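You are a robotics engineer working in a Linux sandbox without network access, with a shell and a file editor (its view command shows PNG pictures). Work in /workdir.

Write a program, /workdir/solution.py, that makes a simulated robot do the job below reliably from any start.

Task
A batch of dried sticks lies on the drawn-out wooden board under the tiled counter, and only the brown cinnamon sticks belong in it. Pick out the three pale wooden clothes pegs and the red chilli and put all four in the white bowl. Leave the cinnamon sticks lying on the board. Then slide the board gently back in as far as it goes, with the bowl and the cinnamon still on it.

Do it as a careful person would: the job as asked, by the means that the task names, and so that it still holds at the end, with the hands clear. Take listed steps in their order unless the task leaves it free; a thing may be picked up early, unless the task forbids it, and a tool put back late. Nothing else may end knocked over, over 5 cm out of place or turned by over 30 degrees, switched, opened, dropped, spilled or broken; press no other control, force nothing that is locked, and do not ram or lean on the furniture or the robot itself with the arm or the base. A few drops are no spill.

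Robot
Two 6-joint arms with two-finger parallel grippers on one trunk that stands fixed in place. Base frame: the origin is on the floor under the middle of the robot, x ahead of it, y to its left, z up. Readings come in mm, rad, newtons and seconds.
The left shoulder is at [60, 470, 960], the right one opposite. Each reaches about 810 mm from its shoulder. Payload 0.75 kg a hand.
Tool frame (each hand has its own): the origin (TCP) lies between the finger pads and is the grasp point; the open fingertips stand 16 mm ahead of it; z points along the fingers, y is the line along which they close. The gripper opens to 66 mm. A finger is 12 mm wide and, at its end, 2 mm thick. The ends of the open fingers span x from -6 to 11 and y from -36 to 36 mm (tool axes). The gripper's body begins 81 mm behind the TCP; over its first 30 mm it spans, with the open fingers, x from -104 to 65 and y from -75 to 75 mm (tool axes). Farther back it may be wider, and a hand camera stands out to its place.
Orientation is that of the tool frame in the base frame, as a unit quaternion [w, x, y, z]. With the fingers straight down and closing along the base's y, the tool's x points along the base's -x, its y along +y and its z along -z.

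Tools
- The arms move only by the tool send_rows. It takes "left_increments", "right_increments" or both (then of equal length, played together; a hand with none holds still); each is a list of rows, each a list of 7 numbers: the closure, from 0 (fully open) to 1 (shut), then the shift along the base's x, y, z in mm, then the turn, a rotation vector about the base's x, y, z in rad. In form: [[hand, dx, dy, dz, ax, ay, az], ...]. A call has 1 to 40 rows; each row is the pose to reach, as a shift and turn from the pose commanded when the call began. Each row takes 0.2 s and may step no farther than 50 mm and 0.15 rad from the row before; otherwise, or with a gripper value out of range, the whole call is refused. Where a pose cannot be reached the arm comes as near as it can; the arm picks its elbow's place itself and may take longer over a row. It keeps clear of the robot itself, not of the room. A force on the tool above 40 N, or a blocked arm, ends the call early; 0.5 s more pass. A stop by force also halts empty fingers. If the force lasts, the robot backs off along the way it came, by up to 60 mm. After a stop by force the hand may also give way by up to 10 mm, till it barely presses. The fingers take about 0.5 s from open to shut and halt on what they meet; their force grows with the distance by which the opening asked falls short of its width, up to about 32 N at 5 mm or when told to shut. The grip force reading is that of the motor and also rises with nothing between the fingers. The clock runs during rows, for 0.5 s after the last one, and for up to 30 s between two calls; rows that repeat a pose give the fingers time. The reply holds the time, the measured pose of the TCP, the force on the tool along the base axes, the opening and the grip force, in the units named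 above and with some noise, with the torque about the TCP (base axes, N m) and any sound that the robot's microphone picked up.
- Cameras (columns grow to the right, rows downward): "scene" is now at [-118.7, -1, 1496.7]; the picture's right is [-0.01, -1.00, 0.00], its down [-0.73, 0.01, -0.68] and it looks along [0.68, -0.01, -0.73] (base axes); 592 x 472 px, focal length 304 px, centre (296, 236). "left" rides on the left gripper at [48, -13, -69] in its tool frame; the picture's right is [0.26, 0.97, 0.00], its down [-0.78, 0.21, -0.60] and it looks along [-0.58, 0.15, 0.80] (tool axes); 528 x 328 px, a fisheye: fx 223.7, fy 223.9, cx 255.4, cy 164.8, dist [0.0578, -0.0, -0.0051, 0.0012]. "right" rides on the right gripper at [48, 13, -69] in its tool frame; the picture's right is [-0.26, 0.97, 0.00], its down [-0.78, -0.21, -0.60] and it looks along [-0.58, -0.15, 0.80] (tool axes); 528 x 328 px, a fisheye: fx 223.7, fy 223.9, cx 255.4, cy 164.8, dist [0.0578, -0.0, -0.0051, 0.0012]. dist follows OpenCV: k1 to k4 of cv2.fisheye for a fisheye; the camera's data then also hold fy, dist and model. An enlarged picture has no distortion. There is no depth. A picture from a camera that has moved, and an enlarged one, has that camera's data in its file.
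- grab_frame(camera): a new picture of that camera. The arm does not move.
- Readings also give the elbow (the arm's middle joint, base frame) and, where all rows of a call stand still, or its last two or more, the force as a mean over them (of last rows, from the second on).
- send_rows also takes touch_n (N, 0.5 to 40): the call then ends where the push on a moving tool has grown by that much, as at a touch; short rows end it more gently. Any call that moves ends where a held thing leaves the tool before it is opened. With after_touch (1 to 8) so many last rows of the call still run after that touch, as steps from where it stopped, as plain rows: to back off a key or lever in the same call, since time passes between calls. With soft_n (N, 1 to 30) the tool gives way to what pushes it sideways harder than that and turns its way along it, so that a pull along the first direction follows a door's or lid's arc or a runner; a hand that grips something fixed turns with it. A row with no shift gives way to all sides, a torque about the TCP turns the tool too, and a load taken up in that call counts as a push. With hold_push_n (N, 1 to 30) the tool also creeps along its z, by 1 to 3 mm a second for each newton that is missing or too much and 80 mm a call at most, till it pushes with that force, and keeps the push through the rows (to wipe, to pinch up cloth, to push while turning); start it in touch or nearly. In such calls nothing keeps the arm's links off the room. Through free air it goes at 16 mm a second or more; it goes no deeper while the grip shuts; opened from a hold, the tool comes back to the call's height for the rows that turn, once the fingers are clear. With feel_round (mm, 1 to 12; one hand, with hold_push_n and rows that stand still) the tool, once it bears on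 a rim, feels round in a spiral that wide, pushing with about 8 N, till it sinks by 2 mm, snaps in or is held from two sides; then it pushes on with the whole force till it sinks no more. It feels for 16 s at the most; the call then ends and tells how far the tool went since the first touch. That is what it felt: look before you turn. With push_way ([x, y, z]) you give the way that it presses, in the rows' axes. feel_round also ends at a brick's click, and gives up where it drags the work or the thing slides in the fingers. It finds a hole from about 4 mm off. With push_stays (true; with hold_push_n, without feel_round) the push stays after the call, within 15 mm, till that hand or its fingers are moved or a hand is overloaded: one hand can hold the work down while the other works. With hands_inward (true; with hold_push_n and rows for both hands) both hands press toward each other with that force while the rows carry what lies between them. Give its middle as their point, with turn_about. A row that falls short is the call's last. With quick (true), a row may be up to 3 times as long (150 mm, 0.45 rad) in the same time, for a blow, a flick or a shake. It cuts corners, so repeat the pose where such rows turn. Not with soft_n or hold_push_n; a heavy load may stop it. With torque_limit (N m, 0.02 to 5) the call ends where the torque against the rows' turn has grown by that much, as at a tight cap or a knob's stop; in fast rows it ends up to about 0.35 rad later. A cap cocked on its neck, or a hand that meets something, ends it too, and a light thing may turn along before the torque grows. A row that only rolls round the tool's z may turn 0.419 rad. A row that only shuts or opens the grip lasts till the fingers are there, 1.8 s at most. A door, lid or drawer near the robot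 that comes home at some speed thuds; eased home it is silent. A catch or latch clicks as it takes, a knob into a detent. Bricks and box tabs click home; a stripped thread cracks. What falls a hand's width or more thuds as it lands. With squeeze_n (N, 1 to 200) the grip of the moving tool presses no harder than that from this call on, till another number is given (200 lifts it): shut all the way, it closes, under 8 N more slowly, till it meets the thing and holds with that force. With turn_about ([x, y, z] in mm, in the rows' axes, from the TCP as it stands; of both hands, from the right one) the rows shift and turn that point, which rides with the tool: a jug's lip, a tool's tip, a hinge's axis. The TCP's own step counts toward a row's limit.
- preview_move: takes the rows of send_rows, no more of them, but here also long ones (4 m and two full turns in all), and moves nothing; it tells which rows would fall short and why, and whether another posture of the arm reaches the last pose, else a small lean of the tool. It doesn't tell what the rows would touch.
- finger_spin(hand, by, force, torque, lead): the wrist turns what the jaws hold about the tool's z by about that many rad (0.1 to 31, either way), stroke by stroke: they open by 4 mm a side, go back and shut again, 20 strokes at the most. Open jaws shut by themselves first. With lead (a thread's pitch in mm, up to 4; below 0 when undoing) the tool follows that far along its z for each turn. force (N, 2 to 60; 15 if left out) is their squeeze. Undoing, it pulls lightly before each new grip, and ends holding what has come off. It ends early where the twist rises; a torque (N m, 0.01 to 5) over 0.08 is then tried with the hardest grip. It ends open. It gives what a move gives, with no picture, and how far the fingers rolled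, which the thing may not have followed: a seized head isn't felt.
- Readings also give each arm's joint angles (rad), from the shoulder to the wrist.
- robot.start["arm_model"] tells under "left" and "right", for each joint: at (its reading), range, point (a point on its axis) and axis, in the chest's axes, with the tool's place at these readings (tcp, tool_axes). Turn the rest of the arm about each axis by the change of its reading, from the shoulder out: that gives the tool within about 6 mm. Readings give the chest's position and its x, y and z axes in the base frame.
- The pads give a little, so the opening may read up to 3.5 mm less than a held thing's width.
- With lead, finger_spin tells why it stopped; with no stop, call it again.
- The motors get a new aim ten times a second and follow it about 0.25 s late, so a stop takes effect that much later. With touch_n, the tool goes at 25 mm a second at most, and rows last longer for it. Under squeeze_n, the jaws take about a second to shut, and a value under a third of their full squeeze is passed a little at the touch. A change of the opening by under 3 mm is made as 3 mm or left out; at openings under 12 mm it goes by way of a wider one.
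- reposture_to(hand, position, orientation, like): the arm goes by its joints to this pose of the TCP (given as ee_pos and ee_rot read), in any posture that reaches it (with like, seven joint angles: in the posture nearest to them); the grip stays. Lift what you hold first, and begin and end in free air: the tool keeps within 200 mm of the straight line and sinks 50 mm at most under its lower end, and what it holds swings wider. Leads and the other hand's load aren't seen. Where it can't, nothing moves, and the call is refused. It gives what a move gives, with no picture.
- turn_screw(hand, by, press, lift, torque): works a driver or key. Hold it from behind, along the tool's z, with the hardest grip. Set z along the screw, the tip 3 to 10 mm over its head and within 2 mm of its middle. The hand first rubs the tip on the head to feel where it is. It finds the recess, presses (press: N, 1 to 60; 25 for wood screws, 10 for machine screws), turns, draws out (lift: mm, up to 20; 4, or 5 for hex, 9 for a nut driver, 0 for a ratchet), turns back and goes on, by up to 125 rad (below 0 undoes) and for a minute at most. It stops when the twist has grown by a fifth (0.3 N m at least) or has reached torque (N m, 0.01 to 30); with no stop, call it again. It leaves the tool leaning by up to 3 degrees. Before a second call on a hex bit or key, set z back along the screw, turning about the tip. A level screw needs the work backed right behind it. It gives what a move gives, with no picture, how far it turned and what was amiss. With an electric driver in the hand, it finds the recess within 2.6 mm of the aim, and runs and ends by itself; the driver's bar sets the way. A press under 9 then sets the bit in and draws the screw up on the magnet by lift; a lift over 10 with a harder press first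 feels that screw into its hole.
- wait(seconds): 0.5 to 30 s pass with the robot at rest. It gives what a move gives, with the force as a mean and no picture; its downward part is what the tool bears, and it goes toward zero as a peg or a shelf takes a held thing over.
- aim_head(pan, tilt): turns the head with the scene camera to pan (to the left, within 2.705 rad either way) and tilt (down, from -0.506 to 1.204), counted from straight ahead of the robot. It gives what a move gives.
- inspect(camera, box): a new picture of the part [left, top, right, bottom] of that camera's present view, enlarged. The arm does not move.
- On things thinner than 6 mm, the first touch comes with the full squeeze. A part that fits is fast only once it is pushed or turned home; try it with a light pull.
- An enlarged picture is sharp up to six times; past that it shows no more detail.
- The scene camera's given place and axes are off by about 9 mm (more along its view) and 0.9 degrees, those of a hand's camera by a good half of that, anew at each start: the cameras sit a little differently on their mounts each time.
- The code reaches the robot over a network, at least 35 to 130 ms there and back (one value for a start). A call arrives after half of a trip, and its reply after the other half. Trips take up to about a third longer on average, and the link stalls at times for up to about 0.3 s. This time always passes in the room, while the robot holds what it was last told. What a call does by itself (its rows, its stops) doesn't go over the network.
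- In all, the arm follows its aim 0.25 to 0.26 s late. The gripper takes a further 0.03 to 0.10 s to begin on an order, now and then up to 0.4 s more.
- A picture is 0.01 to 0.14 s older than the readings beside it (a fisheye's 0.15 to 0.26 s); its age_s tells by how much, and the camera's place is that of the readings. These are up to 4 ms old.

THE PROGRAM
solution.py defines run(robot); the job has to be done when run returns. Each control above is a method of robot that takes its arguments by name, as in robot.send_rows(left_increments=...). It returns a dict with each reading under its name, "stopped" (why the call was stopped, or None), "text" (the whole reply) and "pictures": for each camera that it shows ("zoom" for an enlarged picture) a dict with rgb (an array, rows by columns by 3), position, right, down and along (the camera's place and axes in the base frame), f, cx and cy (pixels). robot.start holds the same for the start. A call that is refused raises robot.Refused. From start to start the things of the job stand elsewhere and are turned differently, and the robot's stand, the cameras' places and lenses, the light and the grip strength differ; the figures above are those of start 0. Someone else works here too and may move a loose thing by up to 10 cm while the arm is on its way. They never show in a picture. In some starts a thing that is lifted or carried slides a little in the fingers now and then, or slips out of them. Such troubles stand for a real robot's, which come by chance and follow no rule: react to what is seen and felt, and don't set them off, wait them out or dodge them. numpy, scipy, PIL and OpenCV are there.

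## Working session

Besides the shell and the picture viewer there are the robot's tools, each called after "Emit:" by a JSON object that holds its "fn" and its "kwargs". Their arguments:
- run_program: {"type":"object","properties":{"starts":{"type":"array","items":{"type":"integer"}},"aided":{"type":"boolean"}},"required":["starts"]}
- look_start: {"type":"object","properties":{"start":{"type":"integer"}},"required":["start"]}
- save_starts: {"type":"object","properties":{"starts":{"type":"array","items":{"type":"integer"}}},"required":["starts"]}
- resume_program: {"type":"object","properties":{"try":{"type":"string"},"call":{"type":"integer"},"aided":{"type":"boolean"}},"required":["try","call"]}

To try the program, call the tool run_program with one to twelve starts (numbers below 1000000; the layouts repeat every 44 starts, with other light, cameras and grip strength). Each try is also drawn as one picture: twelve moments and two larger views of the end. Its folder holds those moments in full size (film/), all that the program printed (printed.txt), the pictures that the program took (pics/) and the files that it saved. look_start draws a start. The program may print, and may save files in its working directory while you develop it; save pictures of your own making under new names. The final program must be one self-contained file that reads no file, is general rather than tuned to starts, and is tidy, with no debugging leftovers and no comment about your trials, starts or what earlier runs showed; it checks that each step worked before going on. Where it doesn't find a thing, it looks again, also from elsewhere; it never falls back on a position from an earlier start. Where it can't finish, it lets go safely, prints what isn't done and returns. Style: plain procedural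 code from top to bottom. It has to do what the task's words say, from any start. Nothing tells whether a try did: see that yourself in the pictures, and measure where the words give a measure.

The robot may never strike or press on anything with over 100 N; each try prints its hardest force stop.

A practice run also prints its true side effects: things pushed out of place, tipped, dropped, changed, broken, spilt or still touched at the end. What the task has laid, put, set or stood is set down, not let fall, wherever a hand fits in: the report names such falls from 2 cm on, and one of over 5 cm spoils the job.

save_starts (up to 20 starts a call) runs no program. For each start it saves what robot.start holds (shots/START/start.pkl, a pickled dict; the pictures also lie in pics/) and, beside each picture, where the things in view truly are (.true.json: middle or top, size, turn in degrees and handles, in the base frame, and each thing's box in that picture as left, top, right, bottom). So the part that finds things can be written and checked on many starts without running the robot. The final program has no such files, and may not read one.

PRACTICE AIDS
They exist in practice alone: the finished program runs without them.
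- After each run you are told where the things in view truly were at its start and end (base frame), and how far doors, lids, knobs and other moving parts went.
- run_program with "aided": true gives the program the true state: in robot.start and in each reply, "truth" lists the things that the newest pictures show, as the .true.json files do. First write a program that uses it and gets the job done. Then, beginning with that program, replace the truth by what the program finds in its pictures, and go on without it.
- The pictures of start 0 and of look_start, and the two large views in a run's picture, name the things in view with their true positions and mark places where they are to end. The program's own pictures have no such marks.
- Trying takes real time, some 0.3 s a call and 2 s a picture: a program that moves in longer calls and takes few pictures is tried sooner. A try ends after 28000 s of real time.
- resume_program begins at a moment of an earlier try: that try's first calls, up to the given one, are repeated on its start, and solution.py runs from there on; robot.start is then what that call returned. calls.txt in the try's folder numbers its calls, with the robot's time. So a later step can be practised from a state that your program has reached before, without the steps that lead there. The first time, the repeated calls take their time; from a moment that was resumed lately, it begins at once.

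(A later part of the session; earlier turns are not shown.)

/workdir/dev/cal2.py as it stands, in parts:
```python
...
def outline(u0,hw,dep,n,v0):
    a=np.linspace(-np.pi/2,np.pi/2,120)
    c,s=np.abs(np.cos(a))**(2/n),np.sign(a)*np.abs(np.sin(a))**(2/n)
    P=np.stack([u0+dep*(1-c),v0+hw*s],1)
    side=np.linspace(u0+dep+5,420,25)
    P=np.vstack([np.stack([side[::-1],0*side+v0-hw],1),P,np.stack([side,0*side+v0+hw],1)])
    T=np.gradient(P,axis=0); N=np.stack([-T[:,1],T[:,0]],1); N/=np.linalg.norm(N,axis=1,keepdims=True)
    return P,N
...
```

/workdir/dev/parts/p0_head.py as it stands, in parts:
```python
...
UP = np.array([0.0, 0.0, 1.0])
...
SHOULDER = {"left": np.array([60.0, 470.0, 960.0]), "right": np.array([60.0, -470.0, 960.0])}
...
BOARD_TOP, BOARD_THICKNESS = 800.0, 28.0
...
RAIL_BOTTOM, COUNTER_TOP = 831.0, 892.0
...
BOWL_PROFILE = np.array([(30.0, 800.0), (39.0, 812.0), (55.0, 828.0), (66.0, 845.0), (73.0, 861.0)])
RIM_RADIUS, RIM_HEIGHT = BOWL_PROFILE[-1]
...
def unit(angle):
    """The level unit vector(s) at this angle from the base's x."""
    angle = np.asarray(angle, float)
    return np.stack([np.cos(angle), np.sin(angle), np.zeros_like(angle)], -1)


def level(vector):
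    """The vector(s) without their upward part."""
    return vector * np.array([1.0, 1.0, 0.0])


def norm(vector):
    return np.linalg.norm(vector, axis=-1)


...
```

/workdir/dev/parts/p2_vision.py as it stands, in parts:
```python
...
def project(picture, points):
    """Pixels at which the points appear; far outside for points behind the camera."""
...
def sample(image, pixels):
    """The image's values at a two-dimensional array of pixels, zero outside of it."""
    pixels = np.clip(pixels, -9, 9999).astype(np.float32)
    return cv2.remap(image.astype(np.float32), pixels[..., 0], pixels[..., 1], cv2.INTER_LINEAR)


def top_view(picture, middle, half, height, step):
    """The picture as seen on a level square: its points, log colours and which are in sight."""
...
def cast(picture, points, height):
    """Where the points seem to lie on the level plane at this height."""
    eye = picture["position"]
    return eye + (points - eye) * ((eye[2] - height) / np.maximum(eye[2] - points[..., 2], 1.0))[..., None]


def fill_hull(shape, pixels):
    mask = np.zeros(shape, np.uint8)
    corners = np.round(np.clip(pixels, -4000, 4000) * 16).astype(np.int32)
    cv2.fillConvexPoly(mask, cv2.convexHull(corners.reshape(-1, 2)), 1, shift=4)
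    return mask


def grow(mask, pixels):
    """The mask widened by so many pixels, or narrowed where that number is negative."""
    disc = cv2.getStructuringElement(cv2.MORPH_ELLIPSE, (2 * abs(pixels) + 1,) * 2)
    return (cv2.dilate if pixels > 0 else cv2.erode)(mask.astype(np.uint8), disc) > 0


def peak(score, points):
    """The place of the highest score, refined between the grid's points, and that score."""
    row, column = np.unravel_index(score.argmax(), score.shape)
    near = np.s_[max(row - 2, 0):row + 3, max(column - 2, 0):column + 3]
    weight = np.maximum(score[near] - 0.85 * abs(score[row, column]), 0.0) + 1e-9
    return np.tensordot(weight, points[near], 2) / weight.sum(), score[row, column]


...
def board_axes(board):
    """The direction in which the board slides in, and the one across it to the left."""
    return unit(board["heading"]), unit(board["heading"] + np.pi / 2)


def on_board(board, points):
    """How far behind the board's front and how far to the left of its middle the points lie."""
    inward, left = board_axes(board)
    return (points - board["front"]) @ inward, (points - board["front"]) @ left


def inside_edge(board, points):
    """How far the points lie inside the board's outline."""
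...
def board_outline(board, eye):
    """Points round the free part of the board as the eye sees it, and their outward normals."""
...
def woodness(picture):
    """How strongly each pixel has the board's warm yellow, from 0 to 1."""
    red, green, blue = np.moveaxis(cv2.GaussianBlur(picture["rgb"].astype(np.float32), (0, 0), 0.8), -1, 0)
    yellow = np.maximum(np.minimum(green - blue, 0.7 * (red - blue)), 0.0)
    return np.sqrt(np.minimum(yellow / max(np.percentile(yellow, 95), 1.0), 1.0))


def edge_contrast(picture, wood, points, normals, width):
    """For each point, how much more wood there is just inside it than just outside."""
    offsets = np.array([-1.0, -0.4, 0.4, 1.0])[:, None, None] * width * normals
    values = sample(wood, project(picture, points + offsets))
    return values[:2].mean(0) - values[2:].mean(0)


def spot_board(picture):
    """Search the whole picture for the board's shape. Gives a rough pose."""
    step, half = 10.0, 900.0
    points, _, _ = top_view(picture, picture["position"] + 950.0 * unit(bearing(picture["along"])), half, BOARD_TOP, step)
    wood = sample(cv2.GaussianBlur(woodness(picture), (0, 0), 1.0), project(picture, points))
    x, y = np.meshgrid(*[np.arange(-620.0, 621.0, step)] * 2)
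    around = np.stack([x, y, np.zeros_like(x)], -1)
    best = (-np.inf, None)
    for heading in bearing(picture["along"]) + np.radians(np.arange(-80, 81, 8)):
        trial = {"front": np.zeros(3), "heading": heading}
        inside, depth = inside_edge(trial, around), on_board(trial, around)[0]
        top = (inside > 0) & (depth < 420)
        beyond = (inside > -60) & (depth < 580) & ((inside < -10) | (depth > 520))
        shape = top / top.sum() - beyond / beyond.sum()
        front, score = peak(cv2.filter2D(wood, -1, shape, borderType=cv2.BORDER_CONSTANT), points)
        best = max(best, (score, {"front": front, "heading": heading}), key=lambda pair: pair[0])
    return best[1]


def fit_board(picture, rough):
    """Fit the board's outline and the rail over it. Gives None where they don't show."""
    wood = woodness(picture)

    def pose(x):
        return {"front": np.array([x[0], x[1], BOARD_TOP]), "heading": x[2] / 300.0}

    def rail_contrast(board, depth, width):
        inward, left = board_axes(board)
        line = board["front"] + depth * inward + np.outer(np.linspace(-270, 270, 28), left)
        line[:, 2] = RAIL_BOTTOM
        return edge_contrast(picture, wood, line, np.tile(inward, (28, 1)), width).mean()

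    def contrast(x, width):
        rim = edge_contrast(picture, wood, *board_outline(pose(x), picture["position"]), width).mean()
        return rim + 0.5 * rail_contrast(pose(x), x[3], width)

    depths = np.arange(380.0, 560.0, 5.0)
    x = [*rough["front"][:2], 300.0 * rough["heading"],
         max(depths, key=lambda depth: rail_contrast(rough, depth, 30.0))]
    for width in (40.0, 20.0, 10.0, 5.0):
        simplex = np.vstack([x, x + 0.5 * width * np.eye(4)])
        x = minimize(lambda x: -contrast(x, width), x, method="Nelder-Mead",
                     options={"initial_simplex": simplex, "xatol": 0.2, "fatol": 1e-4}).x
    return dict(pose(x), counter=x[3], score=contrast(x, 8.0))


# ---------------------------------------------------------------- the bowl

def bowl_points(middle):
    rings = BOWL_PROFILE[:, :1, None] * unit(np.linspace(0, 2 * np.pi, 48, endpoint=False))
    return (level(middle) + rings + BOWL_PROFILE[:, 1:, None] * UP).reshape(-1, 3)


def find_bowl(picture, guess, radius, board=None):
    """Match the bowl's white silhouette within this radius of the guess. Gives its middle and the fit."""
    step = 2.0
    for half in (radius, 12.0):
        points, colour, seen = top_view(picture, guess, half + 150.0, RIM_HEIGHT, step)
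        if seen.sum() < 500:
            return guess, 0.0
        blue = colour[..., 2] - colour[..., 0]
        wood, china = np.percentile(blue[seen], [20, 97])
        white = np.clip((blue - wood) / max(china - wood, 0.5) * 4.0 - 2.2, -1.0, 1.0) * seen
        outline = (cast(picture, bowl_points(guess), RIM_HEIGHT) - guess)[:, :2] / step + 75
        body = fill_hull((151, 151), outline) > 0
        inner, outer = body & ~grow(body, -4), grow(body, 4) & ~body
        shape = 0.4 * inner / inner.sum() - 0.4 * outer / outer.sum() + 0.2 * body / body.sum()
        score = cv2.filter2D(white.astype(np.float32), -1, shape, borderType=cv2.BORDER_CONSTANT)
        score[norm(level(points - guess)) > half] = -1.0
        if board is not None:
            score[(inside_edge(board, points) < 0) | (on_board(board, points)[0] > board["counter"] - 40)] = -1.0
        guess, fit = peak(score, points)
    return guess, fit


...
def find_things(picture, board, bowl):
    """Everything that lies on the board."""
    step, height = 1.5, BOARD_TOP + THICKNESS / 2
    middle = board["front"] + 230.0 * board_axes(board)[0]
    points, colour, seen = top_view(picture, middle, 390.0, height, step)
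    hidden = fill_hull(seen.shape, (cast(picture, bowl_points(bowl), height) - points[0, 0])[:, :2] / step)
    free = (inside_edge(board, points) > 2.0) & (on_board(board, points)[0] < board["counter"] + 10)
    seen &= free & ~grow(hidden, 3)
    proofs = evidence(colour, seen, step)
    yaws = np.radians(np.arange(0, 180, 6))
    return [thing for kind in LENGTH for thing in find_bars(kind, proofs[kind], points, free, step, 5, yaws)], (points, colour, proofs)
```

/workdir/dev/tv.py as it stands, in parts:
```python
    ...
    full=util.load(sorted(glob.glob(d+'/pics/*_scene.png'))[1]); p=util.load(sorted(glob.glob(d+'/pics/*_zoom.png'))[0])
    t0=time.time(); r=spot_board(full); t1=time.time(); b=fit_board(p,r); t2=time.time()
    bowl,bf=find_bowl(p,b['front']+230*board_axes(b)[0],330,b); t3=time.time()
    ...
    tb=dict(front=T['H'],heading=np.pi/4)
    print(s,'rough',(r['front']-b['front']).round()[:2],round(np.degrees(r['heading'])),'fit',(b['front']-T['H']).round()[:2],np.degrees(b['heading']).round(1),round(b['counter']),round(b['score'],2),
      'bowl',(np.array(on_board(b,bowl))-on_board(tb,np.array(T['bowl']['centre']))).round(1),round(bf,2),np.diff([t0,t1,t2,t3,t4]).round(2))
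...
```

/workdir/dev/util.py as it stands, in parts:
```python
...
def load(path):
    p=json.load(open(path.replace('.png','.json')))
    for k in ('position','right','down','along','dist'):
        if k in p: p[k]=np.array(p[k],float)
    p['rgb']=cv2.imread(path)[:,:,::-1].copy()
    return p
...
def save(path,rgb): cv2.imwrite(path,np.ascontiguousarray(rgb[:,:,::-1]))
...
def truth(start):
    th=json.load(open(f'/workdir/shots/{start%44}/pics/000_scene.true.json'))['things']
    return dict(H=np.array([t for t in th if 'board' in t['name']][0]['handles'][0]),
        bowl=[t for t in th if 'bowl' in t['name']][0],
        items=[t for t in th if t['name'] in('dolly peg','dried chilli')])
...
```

View /workdir/dev/m0.png

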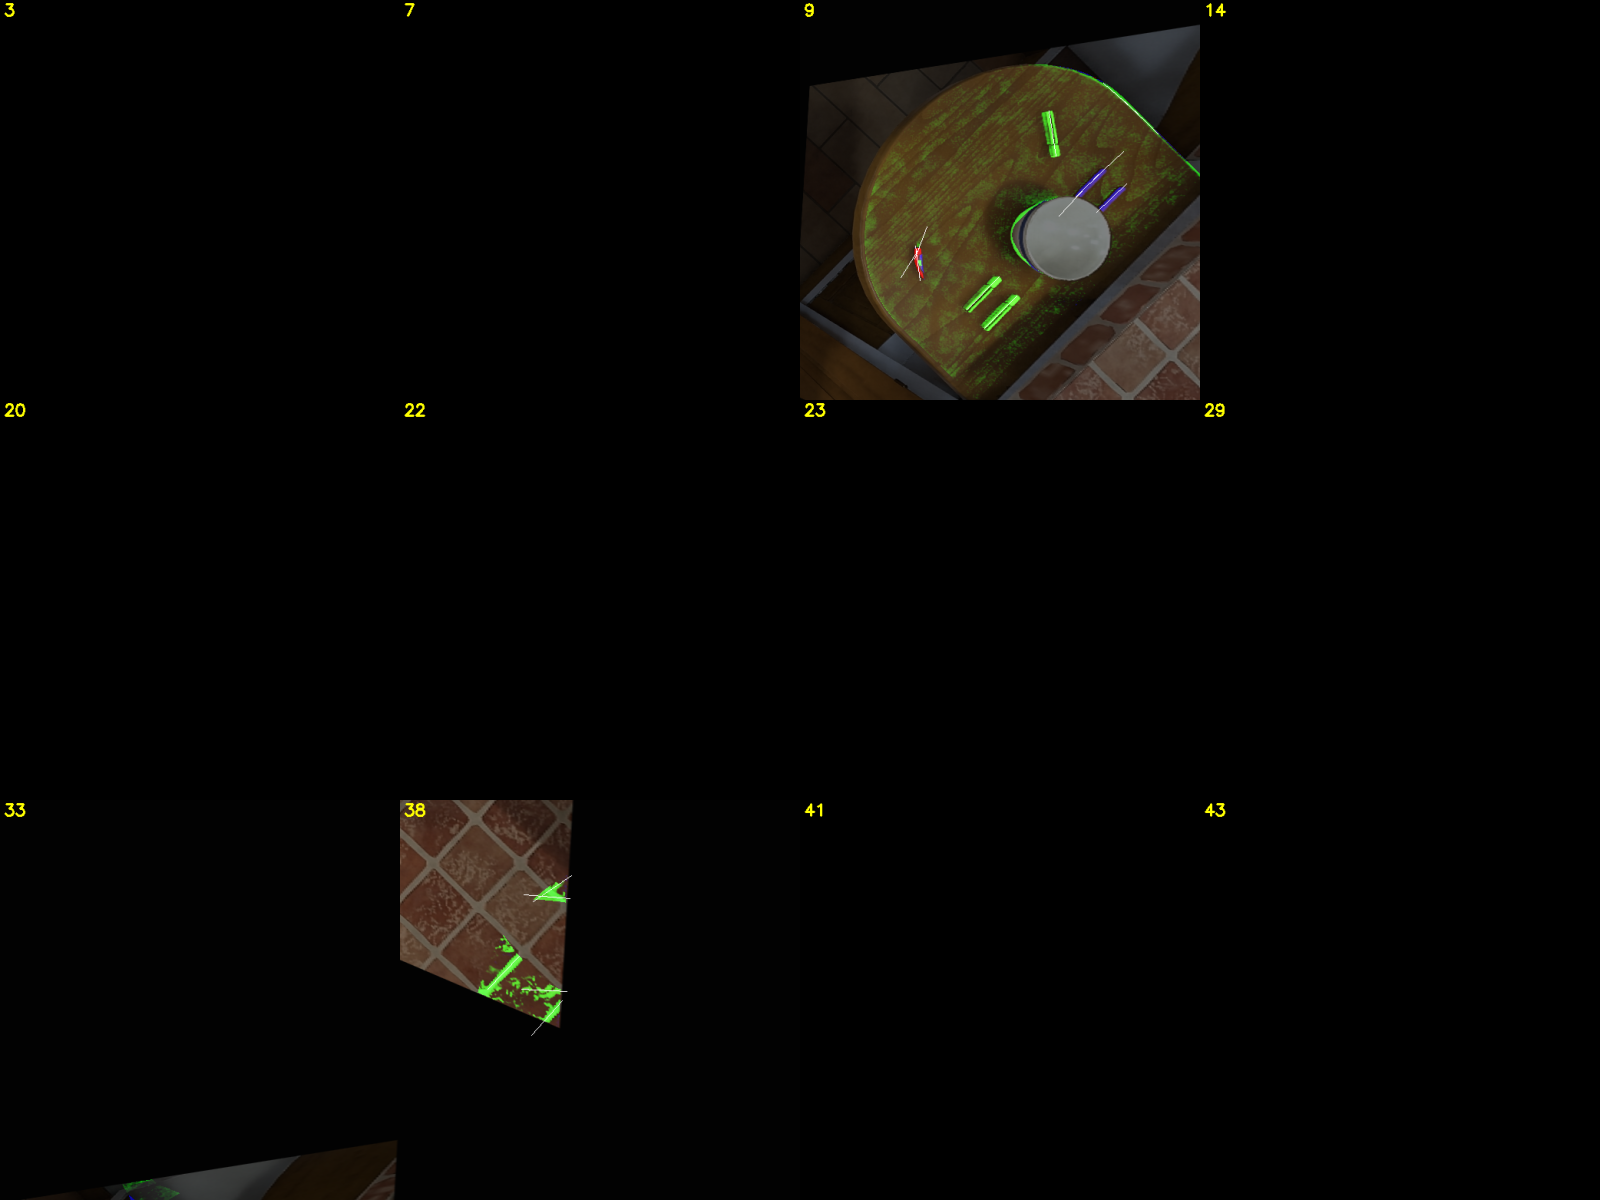

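```bash
cd /workdir/dev && cat > tv2.py <<'E'
import sys,time; sys.path.insert(0,'/workdir/dev')
import util
exec(open('/workdir/dev/parts/p0_head.py').read()+open('/workdir/dev/parts/p2_vision.py').read())
import glob
ims=[]
for s in (3,7,38,23):
    d=f'/workdir/runs/012_start{s}'
    full=util.load(sorted(glob.glob(d+'/pics/*_scene.png'))[1])
    w=woodness(full)
    ims.append(np.vstack([full['rgb'],np.dstack([w*255]*3).astype(np.uint8)]))
util.save('/workdir/dev/m0.png',cv2.resize(np.hstack(ims),None,fx=.68,fy=.68,interpolation=cv2.INTER_AREA))
E
python3 tv2.py
```

```text
(no output)
```

View /workdir/dev/m0.png

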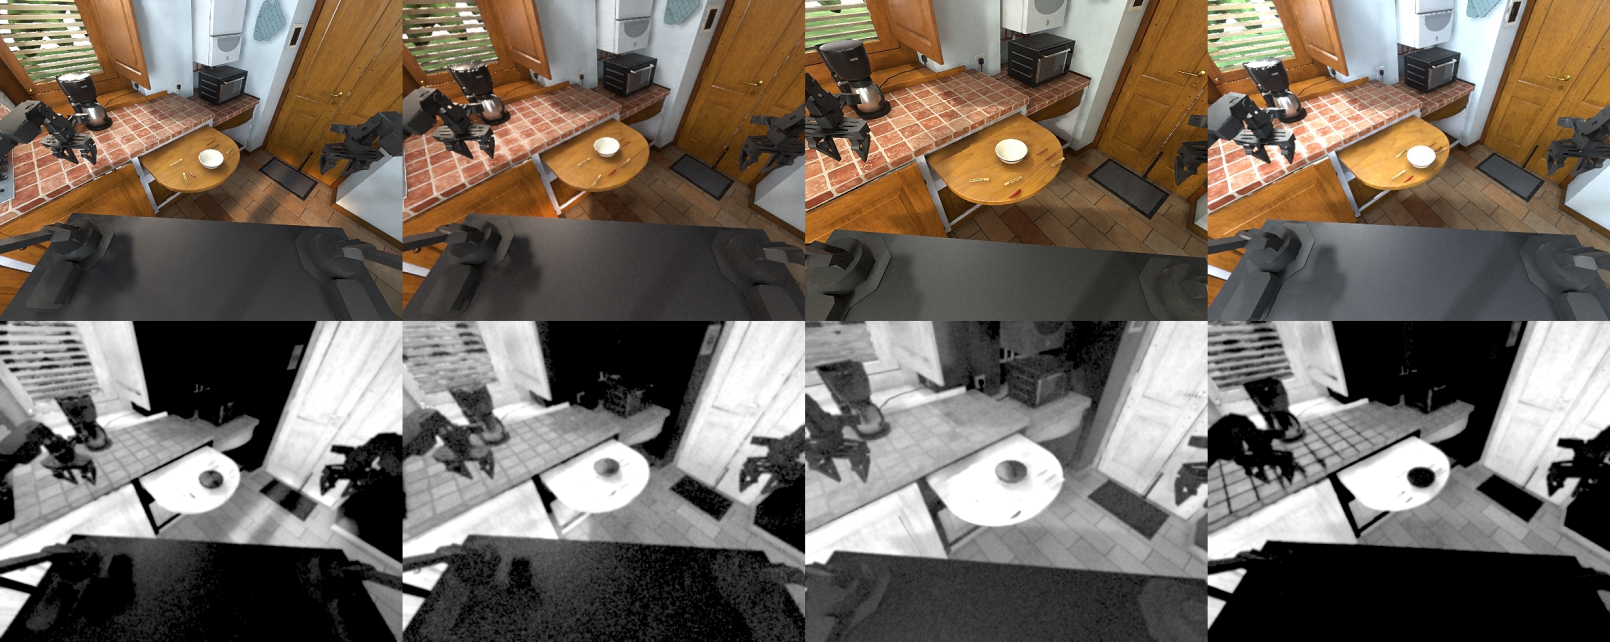

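```bash
cd /workdir/dev && python3 - <<'E'
s=open('parts/p2_vision.py').read()
a=s.index('def spot_board'); b=s.index('def fit_board')
s=s[:a]+'''def spot_board(picture):
    """Search for the board's shape wherever both arms could reach its front. Gives a rough pose."""
    step = 10.0
    points, _, _ = top_view(picture, (500.0, 0.0), 1000.0, BOARD_TOP, step)
    wood = sample(woodness(picture), project(picture, points)) ** 2
    reach = np.max([norm(level(points - shoulder)) for shoulder in SHOULDER.values()], 0)
    x, y = np.meshgrid(*[np.arange(-660.0, 661.0, step)] * 2)
    around = np.stack([x, y, np.zeros_like(x)], -1)
    found = []
    for heading in np.radians(np.arange(-72, 73, 8)):
        trial = {"front": np.zeros(3), "heading": heading}
        inside, depth = inside_edge(trial, around), on_board(trial, around)[0]
        top = (inside > 0) & (depth < 420)
        beyond = (inside > -60) & (depth < 580) & ((inside < -10) | (depth > 520))
        score = cv2.filter2D(wood, -1, top / top.sum() - beyond / beyond.sum())
        front, fit = peak(np.where(reach < 850, score, -1.0), points)
        found.append({"front": front, "heading": heading, "fit": fit})
    return max(found, key=lambda board: board["fit"])


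'''+s[b:]
s=s.replace("return np.sqrt(np.minimum(yellow / max(np.percentile(yellow, 95), 1.0), 1.0))","return np.minimum(yellow / max(np.percentile(yellow, 95), 1.0), 1.0)")
s=s.replace("counter=x[3], score=contrast","counter=x[3], fit=contrast")
open('parts/p2_vision.py','w').write(s)
t=open('tv.py').read().replace("round(b['score'],2)","round(r['fit'],2),round(b['fit'],2)")
open('tv.py','w').write(t)
E
python3 tv.py
```

```text
3 rough [-35.  25.] 40 fit [ 7. 10.] 46.4 396 0.75 0.67 bowl [0.9 2.6] 0.67 [0.07 0.11 0.06 1.18]
     {'peg': [0.66, 0.59, 0.57, 0.4, 0.32], 'chilli': [0.37, 0.15, 0.14, 0.14, 0.12], 'cinnamon': [0.65, 0.62, 0.24, 0.23, 0.21]}
7 rough [-18.  -1.] 48 fit [ 58. -25.] 47.4 404 0.71 0.5 bowl [10.8 10.5] 0.51 [0.07 0.12 0.04 1.2 ]
     {'peg': [0.64, 0.62, 0.61, 0.57, 0.52], 'chilli': [0.75, 0.23, 0.2, 0.16, 0.16], 'cinnamon': [0.7, 0.61, 0.27, 0.23, 0.22]}
9 rough [-31.  17.] 40 fit [  2. -13.] 44.7 469 0.82 0.72 bowl [ 4.5 -0.8] 0.67 [0.08 0.11 0.04 1.17]
     {'peg': [0.61, 0.61, 0.53, 0.39, 0.31], 'chilli': [0.47, 0.24, 0.22, 0.16, 0.15], 'cinnamon': [0.73, 0.62, 0.25, 0.25, 0.23]}
14 rough [  5. -13.] 48 fit [-10.   1.] 46.7 377 0.73 0.45 bowl [-8.2 -4.4] 0.88 [0.07 0.13 0.04 1.13]
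     {'peg': [0.72, 0.71, 0.69, 0.62, 0.49], 'chilli': [0.59, 0.22, 0.16, 0.15, 0.14], 'cinnamon': [0.64, 0.6, 0.32, 0.21, 0.21]}
20 rough [-4. -4.] 48 fit [ 13. -14.] 46.9 393 0.75 0.67 bowl [1.5 7.5] 0.7 [0.07 0.11 0.04 1.14]
     {'peg': [0.7, 0.67, 0.56, 0.4, 0.32], 'chilli': [0.66, 0.24, 0.16, 0.16, 0.14], 'cinnamon': [0.6, 0.59, 0.22, 0.2, 0.17]}
22 rough [-28.  16.] 40 fit [  7. -11.] 44.4 469 0.77 0.72 bowl [ 4.5 -0.6] 0.67 [0.07 0.12 0.04 1.13]
     {'peg': [0.73, 0.69, 0.66, 0.31, 0.27], 'chilli': [0.57, 0.23, 0.15, 0.15, 0.12], 'cinnamon': [0.65, 0.53, 0.24, 0.2, 0.15]}
23 rough [-39.  26.] 40 fit [22. -5.] 47.1 383 0.77 0.69 bowl [-2.5 10.2] 0.76 [0.07 0.12 0.04 1.12]
     {'peg': [0.74, 0.69, 0.67, 0.37, 0.29], 'chilli': [0.69, 0.2, 0.19, 0.16, 0.15], 'cinnamon': [0.6, 0.57, 0.23, 0.22, 0.2]}
29 rough [-32.  18.] 40 fit [-16. -14.] 45.1 462 0.76 0.75 bowl [ 0.5 -1. ] 0.69 [0.07 0.1  0.04 1.14]
     {'peg': [0.7, 0.69, 0.66, 0.52, 0.46], 'chilli': [0.48, 0.22, 0.2, 0.17, 0.16], 'cinnamon': [0.68, 0.68, 0.24, 0.23, 0.22]}
33 rough [-34.  22.] 40 fit [ -3. -14.] 44.9 377 0.76 0.51 bowl [-5.9  7.9] 0.9 [0.07 0.12 0.04 1.12]
     {'peg': [0.68, 0.61, 0.6, 0.58, 0.56], 'chilli': [0.68, 0.25, 0.17, 0.15, 0.14], 'cinnamon': [0.69, 0.65, 0.56, 0.37, 0.35]}
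38 rough [-35.  17.] 40 fit [-3. -4.] 45.1 392 0.74 0.69 bowl [-1.   0.3] 0.7 [0.07 0.11 0.04 1.13]
     {'peg': [0.67, 0.65, 0.6, 0.48, 0.44], 'chilli': [0.73, 0.24, 0.17, 0.15, 0.14], 'cinnamon': [0.7, 0.68, 0.25, 0.24, 0.23]}
41 rough [-34.  15.] 40 fit [-23.  -0.] 44.9 461 0.74 0.71 bowl [ 0.3 -2.8] 0.7 [0.07 0.11 0.04 1.13]
     {'peg': [0.68, 0.67, 0.66, 0.57, 0.53], 'chilli': [0.55, 0.19, 0.16, 0.15, 0.14], 'cinnamon': [0.7, 0.68, 0.24, 0.23, 0.23]}
43 rough [-24.   8.] 40 fit [-17.   8.] 43.1 376 0.76 0.63 bowl [-5.5 -7.9] 0.78 [0.07 0.11 0.04 1.18]
     {'peg': [0.73, 0.63, 0.62, 0.57, 0.36], 'chilli': [0.47, 0.19, 0.19, 0.19, 0.18], 'cinnamon': [0.5, 0.49, 0.19, 0.17, 0.16]}
```

View /workdir/dev/m0.png

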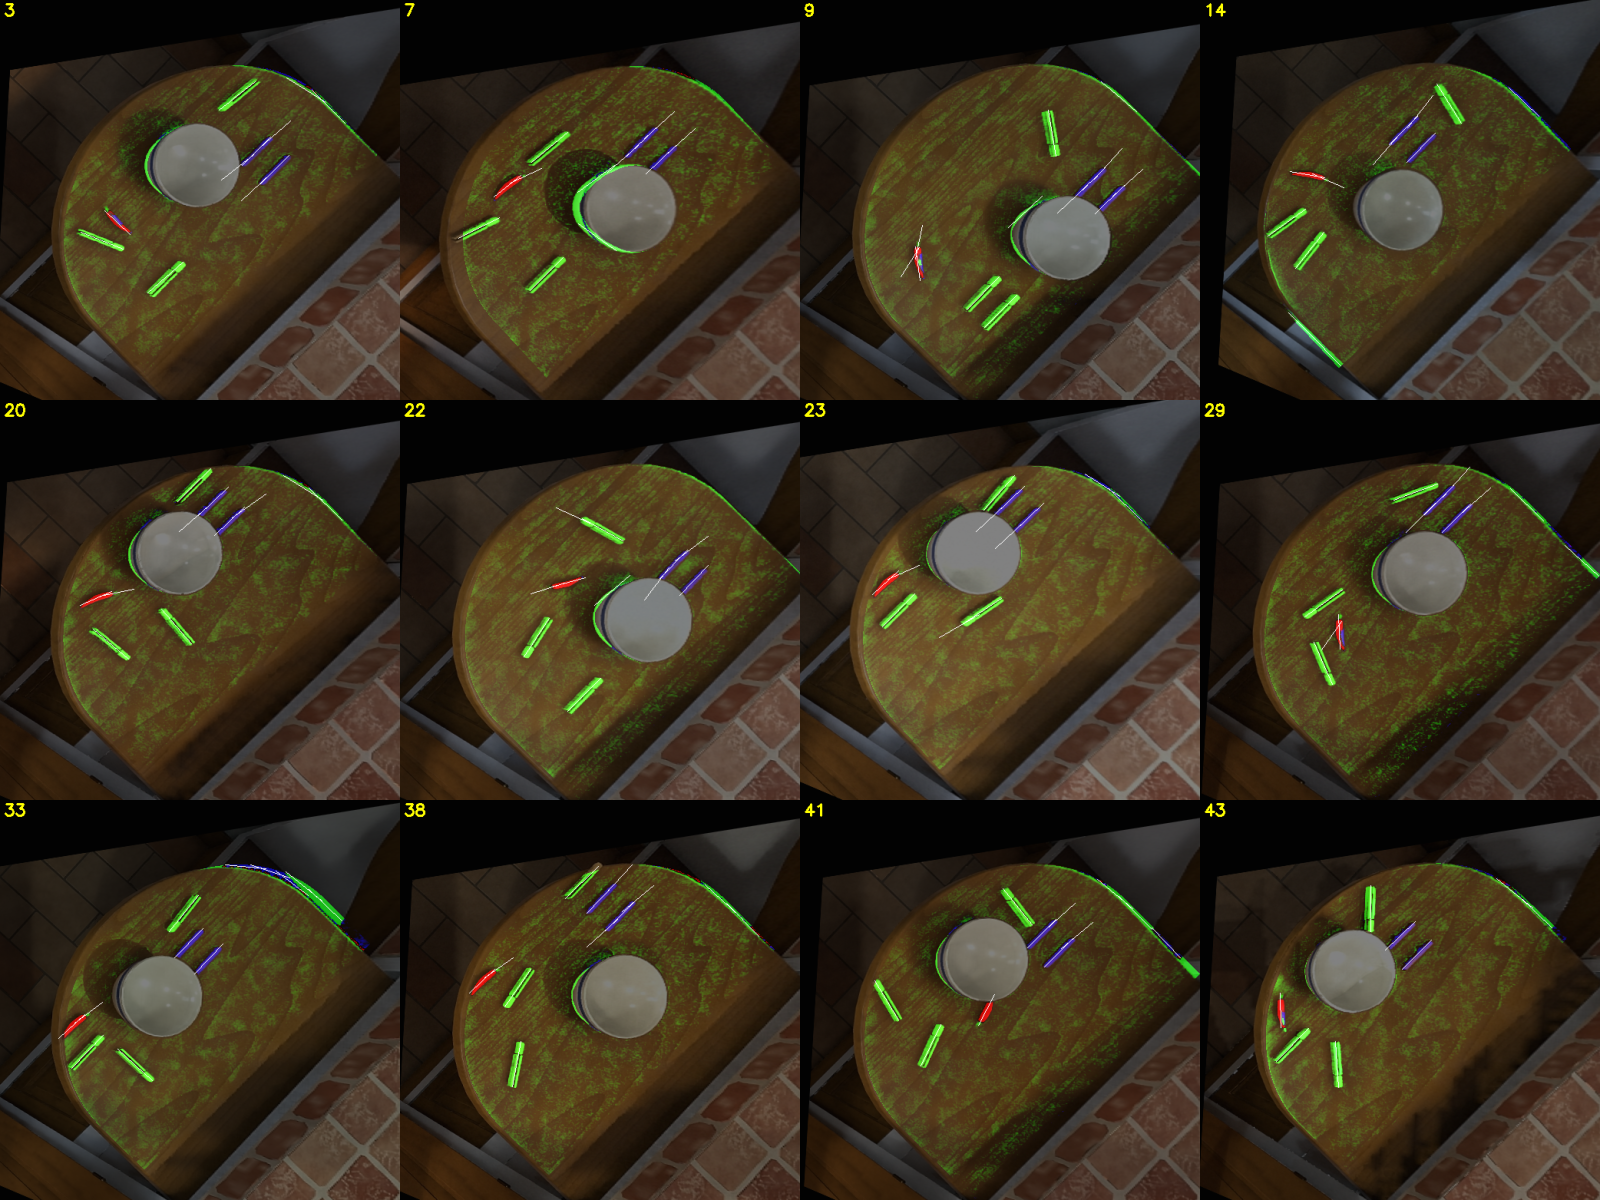

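```bash
cd /workdir/dev && python3 - <<'E'
s=open('parts/p2_vision.py').read()
a=s.index('def fit_board'); b=s.index('# ---------------------------------------------------------------- the bowl')
s=s[:a]+'''def raised(picture, rise):
    return dict(picture, position=picture["position"] + rise * UP)


def fit_board(picture, rough):
    """Fit the board's outline, the rail over it, and the error in the camera's height."""
    wood = woodness(picture)
    colour = np.log(cv2.GaussianBlur(picture["rgb"].astype(np.float32), (0, 0), 0.8) + 4.0)
    warmth = np.minimum(colour[..., 0] - colour[..., 2], 1.0)

    def pose(x):
        return {"front": np.array([x[0], x[1], BOARD_TOP]), "heading": x[2] / 300.0, "counter": x[3], "rise": 2 * x[4]}

    def contrast(x, width):
        board = pose(x)
        view = raised(picture, board["rise"])
        inward, left = board_axes(board)
        rail = level(board["front"]) + board["counter"] * inward + RAIL_BOTTOM * UP + np.outer(np.arange(-270, 271, 20), left)
        return (edge_contrast(view, wood, *board_outline(board, view["position"]), width).mean()
                + 0.5 * edge_contrast(view, warmth, rail, np.tile(inward, (len(rail), 1)), width).mean())

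    x = max(([*rough["front"][:2], 300.0 * rough["heading"], depth, 0.0] for depth in range(380, 560, 5)),
            key=lambda x: contrast(x, 30.0))
    for width in (40.0, 20.0, 10.0, 5.0):
        simplex = np.vstack([x, x + 0.5 * width * np.eye(5)])
        x = minimize(lambda x: (x[4] / 60.0) ** 2 - contrast(x, width), x, method="Nelder-Mead",
                     options={"initial_simplex": simplex, "xatol": 0.2, "fatol": 1e-4}).x
    return dict(pose(x), fit=contrast(x, 8.0))


'''+s[b:]
s=s.replace('''        outline = (cast(picture, bowl_points(guess), RIM_HEIGHT) - guess)[:, :2] / step + 75
        body = fill_hull((151, 151), outline) > 0
        inner, outer = body & ~grow(body, -4), grow(body, 4) & ~body
        shape = 0.4 * inner / inner.sum() - 0.4 * outer / outer.sum() + 0.2 * body / body.sum()
''','''        outline = (cast(picture, bowl_points(guess), RIM_HEIGHT) - guess)[..., :2] / step + 75
        body, mouth = fill_hull((151, 151), outline), fill_hull((151, 151), outline[-1])
        inner, outer = mouth & ~grow(mouth, -4), grow(mouth, 4) & ~body
        shape = 0.4 * inner / inner.sum() - 0.4 * outer / outer.sum() + 0.2 * mouth / mouth.sum()
''')
s=s.replace("    return (level(middle) + rings + BOWL_PROFILE[:, 1:, None] * UP).reshape(-1, 3)","    return level(middle) + rings + BOWL_PROFILE[:, 1:, None] * UP")
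s=s.replace("1, shift=4)\n    return mask","1, shift=4)\n    return mask > 0")
s=s.replace("(cast(picture, bowl_points(bowl), height) - points[0, 0])[:, :2] / step","(cast(picture, bowl_points(bowl), height) - points[0, 0])[..., :2] / step")
s=s.replace("    seen &= free & ~grow(hidden, 3)","    seen &= free & (inside_edge(board, cast(picture, points, BOARD_TOP)) > 5.0) & ~grow(hidden, 3)")
open('parts/p2_vision.py','w').write(s)
t=open('tv.py').read().replace("t2=time.time()","t2=time.time(); p=raised(p,b['rise'])").replace("round(b['counter']),","round(b['counter']),round(b['rise']),")
open('tv.py','w').write(t)
E
python3 tv.py
```

```text
3 rough [-31.  20.] 40 fit [ 2. 15.] 45.1 471 1 0.75 1.07 bowl [ 2.4 -2.8] 0.78 [0.09 0.17 0.06 1.25]
     {'peg': [0.66, 0.58, 0.57, 0.36, 0.31], 'chilli': [0.37, 0.16, 0.14, 0.14, 0.11], 'cinnamon': [0.65, 0.62, 0.24, 0.24, 0.21]}
7 rough [-11.  -6.] 48 fit [ 51. -20.] 46.0 481 -1 0.71 0.79 bowl [10.7  8. ] 0.65 [0.07 0.17 0.04 1.2 ]
     {'peg': [0.64, 0.62, 0.61, 0.55, 0.53], 'chilli': [0.75, 0.25, 0.18, 0.16, 0.13], 'cinnamon': [0.7, 0.6, 0.27, 0.24, 0.23]}
9 rough [-28.  15.] 40 fit [ -0. -11.] 44.6 465 -4 0.82 1.11 bowl [ 2.  -0.8] 0.82 [0.08 0.19 0.04 1.19]
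     {'peg': [0.62, 0.61, 0.54, 0.31, 0.26], 'chilli': [0.45, 0.21, 0.2, 0.18, 0.15], 'cinnamon': [0.72, 0.6, 0.24, 0.23, 0.22]}
14 rough [-11. -10.] 48 fit [ 7. -2.] 45.1 461 22 0.73 1.12 bowl [ 1.9 -1.5] 0.76 [0.07 0.22 0.04 1.21]
     {'peg': [0.72, 0.69, 0.59, 0.32, 0.28], 'chilli': [0.63, 0.2, 0.17, 0.15, 0.14], 'cinnamon': [0.66, 0.62, 0.24, 0.23, 0.21]}
20 rough [ 2. -9.] 48 fit [  8. -10.] 45.8 464 -2 0.75 1.07 bowl [2. 2.] 0.81 [0.08 0.2  0.04 1.22]
     {'peg': [0.71, 0.66, 0.52, 0.28, 0.28], 'chilli': [0.66, 0.25, 0.16, 0.15, 0.14], 'cinnamon': [0.58, 0.55, 0.23, 0.22, 0.16]}
22 rough [-24.  14.] 40 fit [  3. -10.] 44.4 463 -6 0.77 1.09 bowl [ 1.2 -0.4] 0.82 [0.07 0.17 0.04 1.21]
     {'peg': [0.74, 0.7, 0.67, 0.3, 0.27], 'chilli': [0.57, 0.16, 0.16, 0.15, 0.14], 'cinnamon': [0.64, 0.51, 0.23, 0.2, 0.18]}
23 rough [-37.  22.] 40 fit [21. -1.] 45.8 460 5 0.77 1.07 bowl [1.  2.6] 0.78 [0.08 0.17 0.04 1.19]
     {'peg': [0.73, 0.69, 0.67, 0.3, 0.28], 'chilli': [0.7, 0.23, 0.17, 0.16, 0.13], 'cinnamon': [0.59, 0.56, 0.21, 0.2, 0.16]}
29 rough [-32.  18.] 40 fit [-17. -13.] 45.1 461 -1 0.76 1.05 bowl [ 1.6 -2.9] 0.78 [0.08 0.16 0.04 1.15]
     {'peg': [0.69, 0.69, 0.66, 0.3, 0.29], 'chilli': [0.48, 0.28, 0.2, 0.17, 0.17], 'cinnamon': [0.69, 0.68, 0.24, 0.23, 0.22]}
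33 rough [-41.  15.] 40 fit [ 4. -7.] 43.4 465 21 0.76 1.08 bowl [ 0.4 -4.4] 0.79 [0.07 0.15 0.04 1.13]
     {'peg': [0.68, 0.58, 0.58, 0.29, 0.29], 'chilli': [0.73, 0.25, 0.17, 0.16, 0.15], 'cinnamon': [0.73, 0.68, 0.24, 0.24, 0.23]}
38 rough [-30.  12.] 40 fit [-7.  1.] 43.5 471 3 0.74 1.02 bowl [ 2.9 -4.1] 0.79 [0.07 0.16 0.04 1.13]
     {'peg': [0.66, 0.64, 0.45, 0.29, 0.29], 'chilli': [0.74, 0.25, 0.17, 0.15, 0.13], 'cinnamon': [0.71, 0.68, 0.25, 0.23, 0.23]}
41 rough [-36.  16.] 40 fit [-21.  -1.] 45.0 463 2 0.74 1.03 bowl [ 2.8 -4.7] 0.76 [0.07 0.15 0.04 1.19]
     {'peg': [0.68, 0.66, 0.57, 0.28, 0.27], 'chilli': [0.56, 0.24, 0.18, 0.15, 0.15], 'cinnamon': [0.71, 0.67, 0.24, 0.23, 0.22]}
43 rough [-36.  17.] 40 fit [-6. -2.] 44.9 464 7 0.76 1.03 bowl [ 0.8 -2.7] 0.76 [0.08 0.18 0.05 1.2 ]
     {'peg': [0.72, 0.62, 0.62, 0.31, 0.27], 'chilli': [0.47, 0.19, 0.19, 0.18, 0.18], 'cinnamon': [0.5, 0.49, 0.18, 0.18, 0.16]}
```

View /workdir/dev/m0.png

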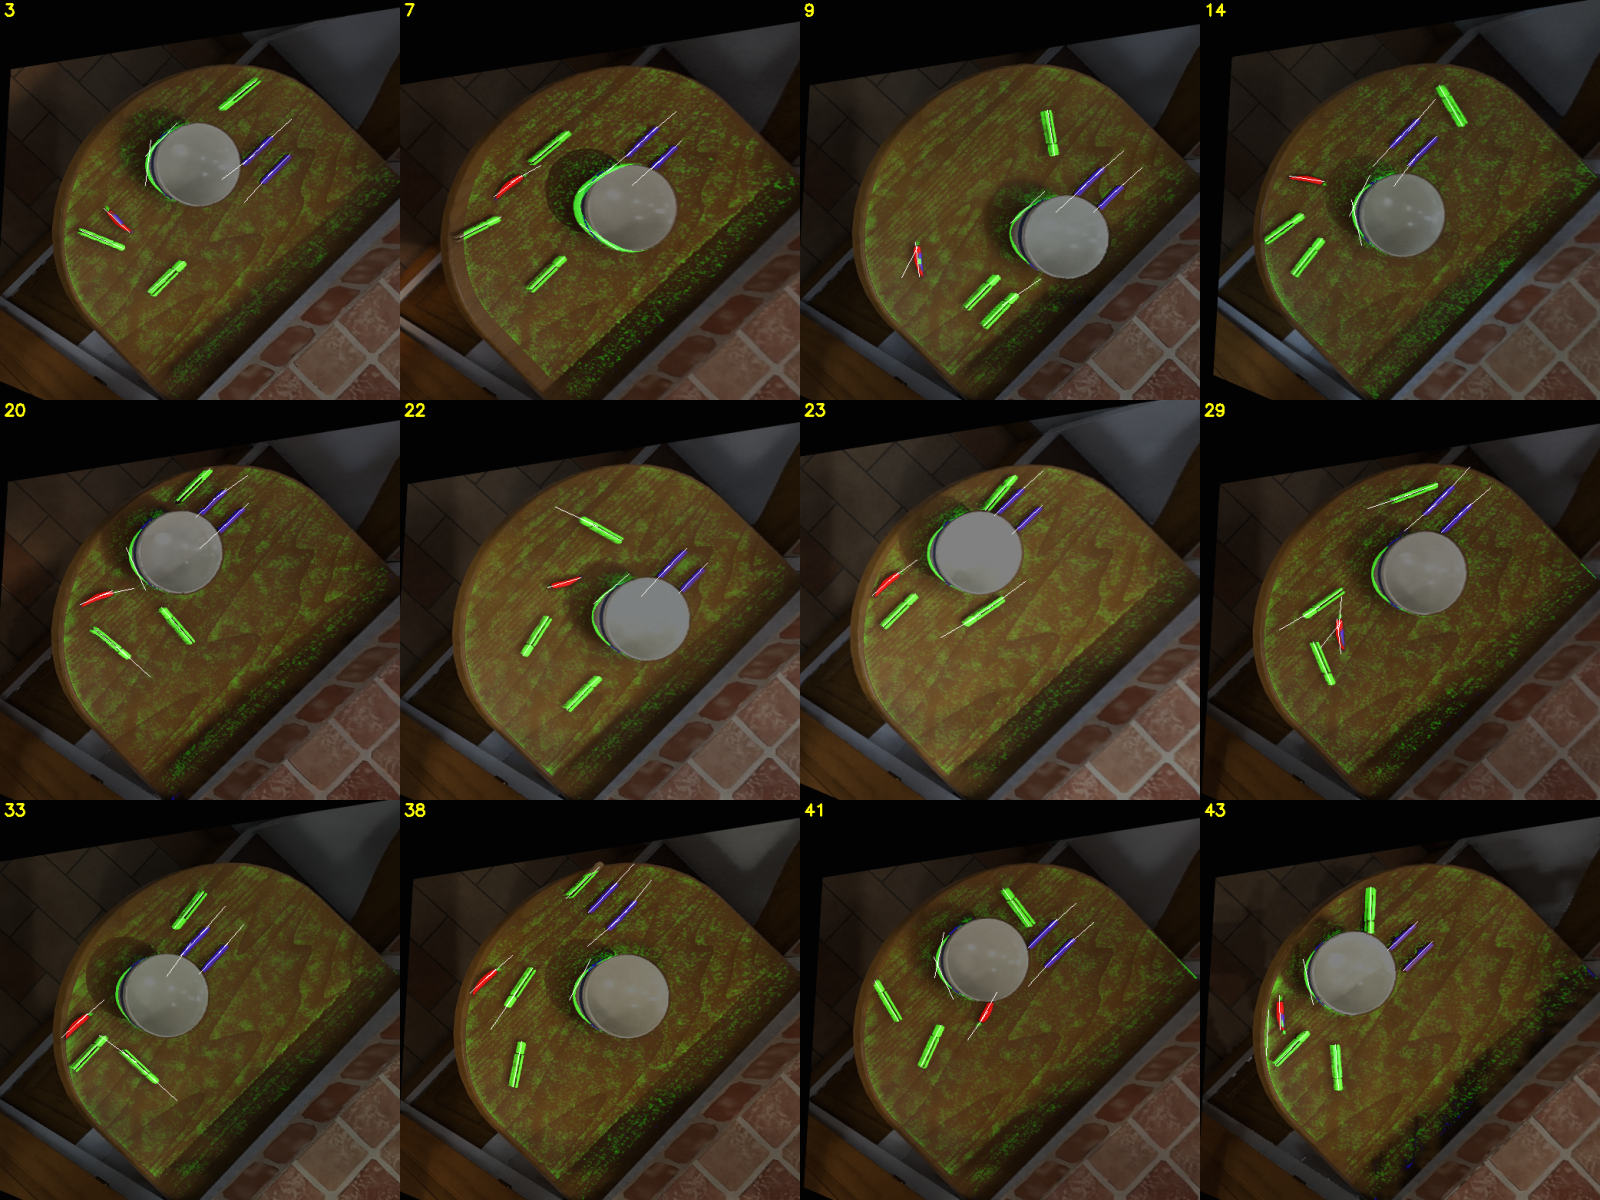

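```bash
cd /workdir/dev && cat > tv3.py <<'E'
import sys,time; sys.path.insert(0,'/workdir/dev')
import util
exec(open('/workdir/dev/parts/p0_head.py').read()+open('/workdir/dev/parts/p2_vision.py').read())
import glob
print({tuple(util.truth(s)['bowl']['size']) for s in range(44)},{tuple(t['size']) for s in range(44) for t in util.truth(s)['items']})
ims=[];cr=[]
for s in (7,22,14):
    d=f'/workdir/runs/012_start{s}'
    full=util.load(sorted(glob.glob(d+'/pics/*_scene.png'))[1]); p=util.load(sorted(glob.glob(d+'/pics/*_zoom.png'))[0])
    b=fit_board(p,spot_board(full)); p=raised(p,b['rise']); bowl,_=find_bowl(p,b['front']+230*board_axes(b)[0],330,b)
    im=p['rgb'].copy()
    for q in project(p,board_outline(b,p['position'])[0]): cv2.circle(im,tuple(q.round().astype(int).tolist()),1,(0,255,0),-1)
    c=project(p,bowl-15*UP).round().astype(int); k=4
    z=cv2.resize(p['rgb'][c[1]-66:c[1]+67,c[0]-66:c[0]+67],None,fx=k,fy=k,interpolation=cv2.INTER_CUBIC)
    for q in project(p,bowl_points(bowl)).reshape(-1,2): cv2.circle(z,tuple(((q-c+66.5)*k).round().astype(int).tolist()),1,(255,0,255),-1)
    ims.append(cv2.resize(im,(532,424))); cr.append(z)
util.save('/workdir/dev/m0.png',np.vstack([np.hstack(ims),np.hstack(cr)]))
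E
python3 tv3.py
```

```text
{(150.0, 143.0, 61.0)} {(90.0, 12.0, 11.0), (68.0, 12.0, 13.0)}
```

View /workdir/dev/m0.png

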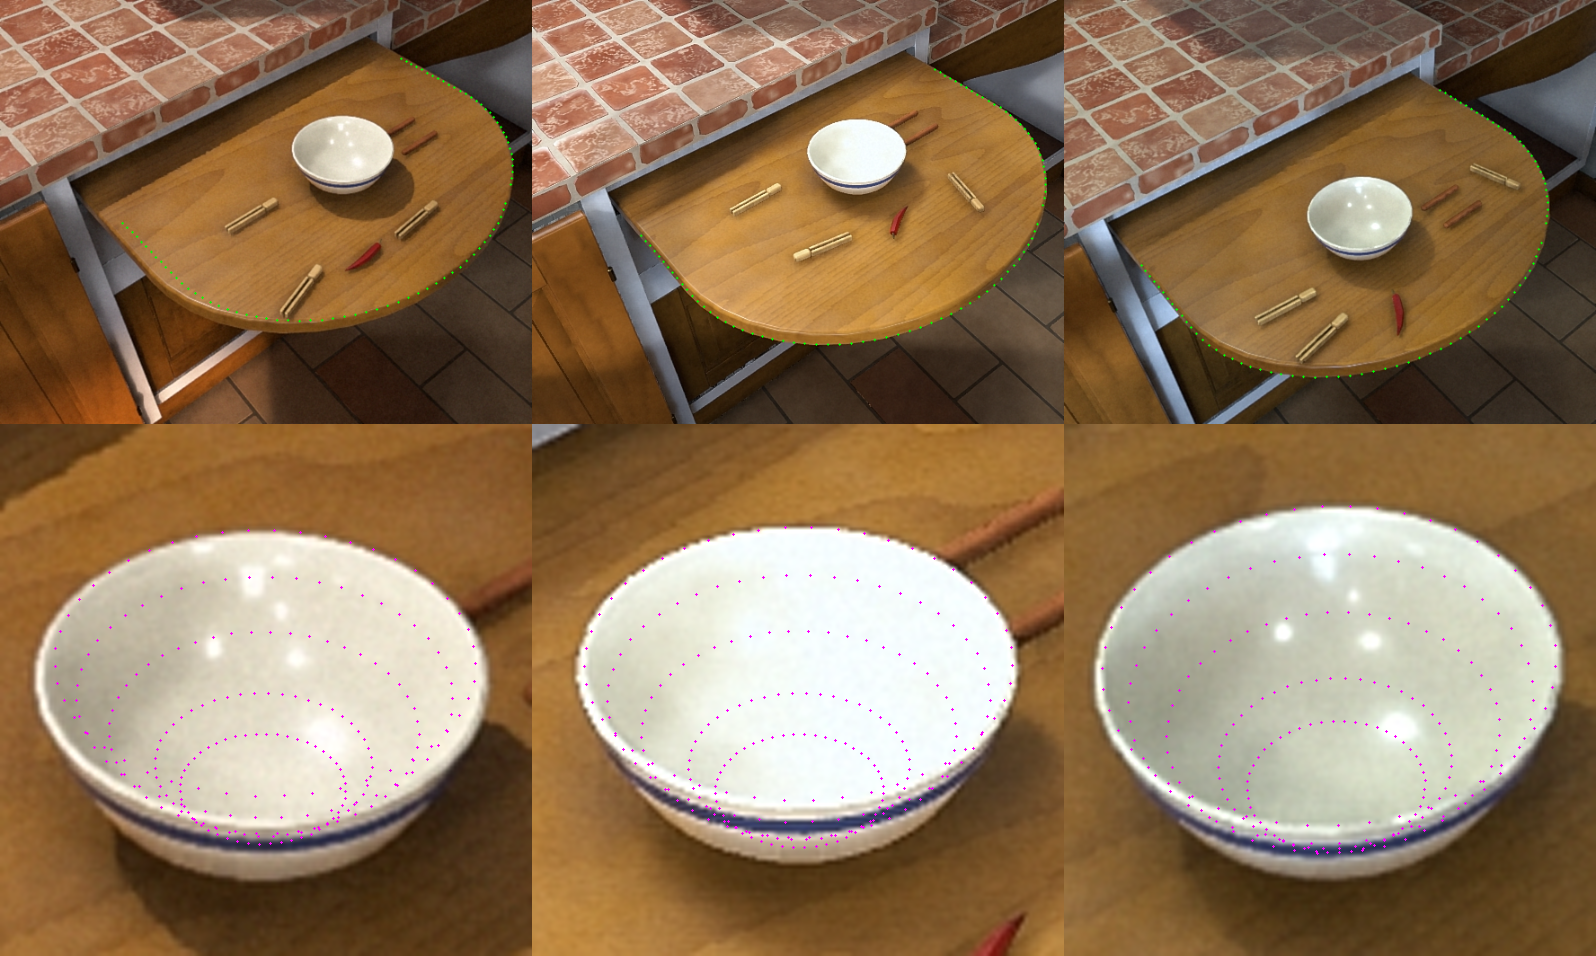

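```bash
cd /workdir/dev && cat > tv4.py <<'E'
import sys,time; sys.path.insert(0,'/workdir/dev')
import util
exec(open('/workdir/dev/parts/p0_head.py').read()+open('/workdir/dev/parts/p2_vision.py').read())
B=np.array(util.truth(24)['bowl']['centre'])
ims=[]
for f in('005','007'):
    p=util.load(f'/workdir/runs/013_start24/pics/{f}_zoom.png'); print(p['position'],B)
    e=level(B-p['position']); e/=norm(e); t=np.cross(UP,e)
    a,z=np.meshgrid(np.arange(-100,100,.25),np.arange(900,770,-.25))
    P=level(B)+a[...,None]*t+z[...,None]*UP
    im=sample(p['rgb'],project(p,P)).astype(np.uint8).copy()
    for r,h in BOWL_PROFILE:
        for q in level(B)+r*unit(np.linspace(0,6.28,90))+h*UP:
            d=q-p['position']; k=(B-p['position'])@e/(d@e); w=p['position']+k*d-level(B)
            cv2.circle(im,(int((w@t+100)*4),int((900-w[2])*4)),1,(255,0,255),-1)
    ims.append(im)
util.save('/workdir/dev/m0.png',np.hstack(ims))
E
python3 tv4.py
```

```text
[ 345.2 -204.   957.1] [510. -70. 830.]
[ 349.7 -198.5  930.6] [510. -70. 830.]
```

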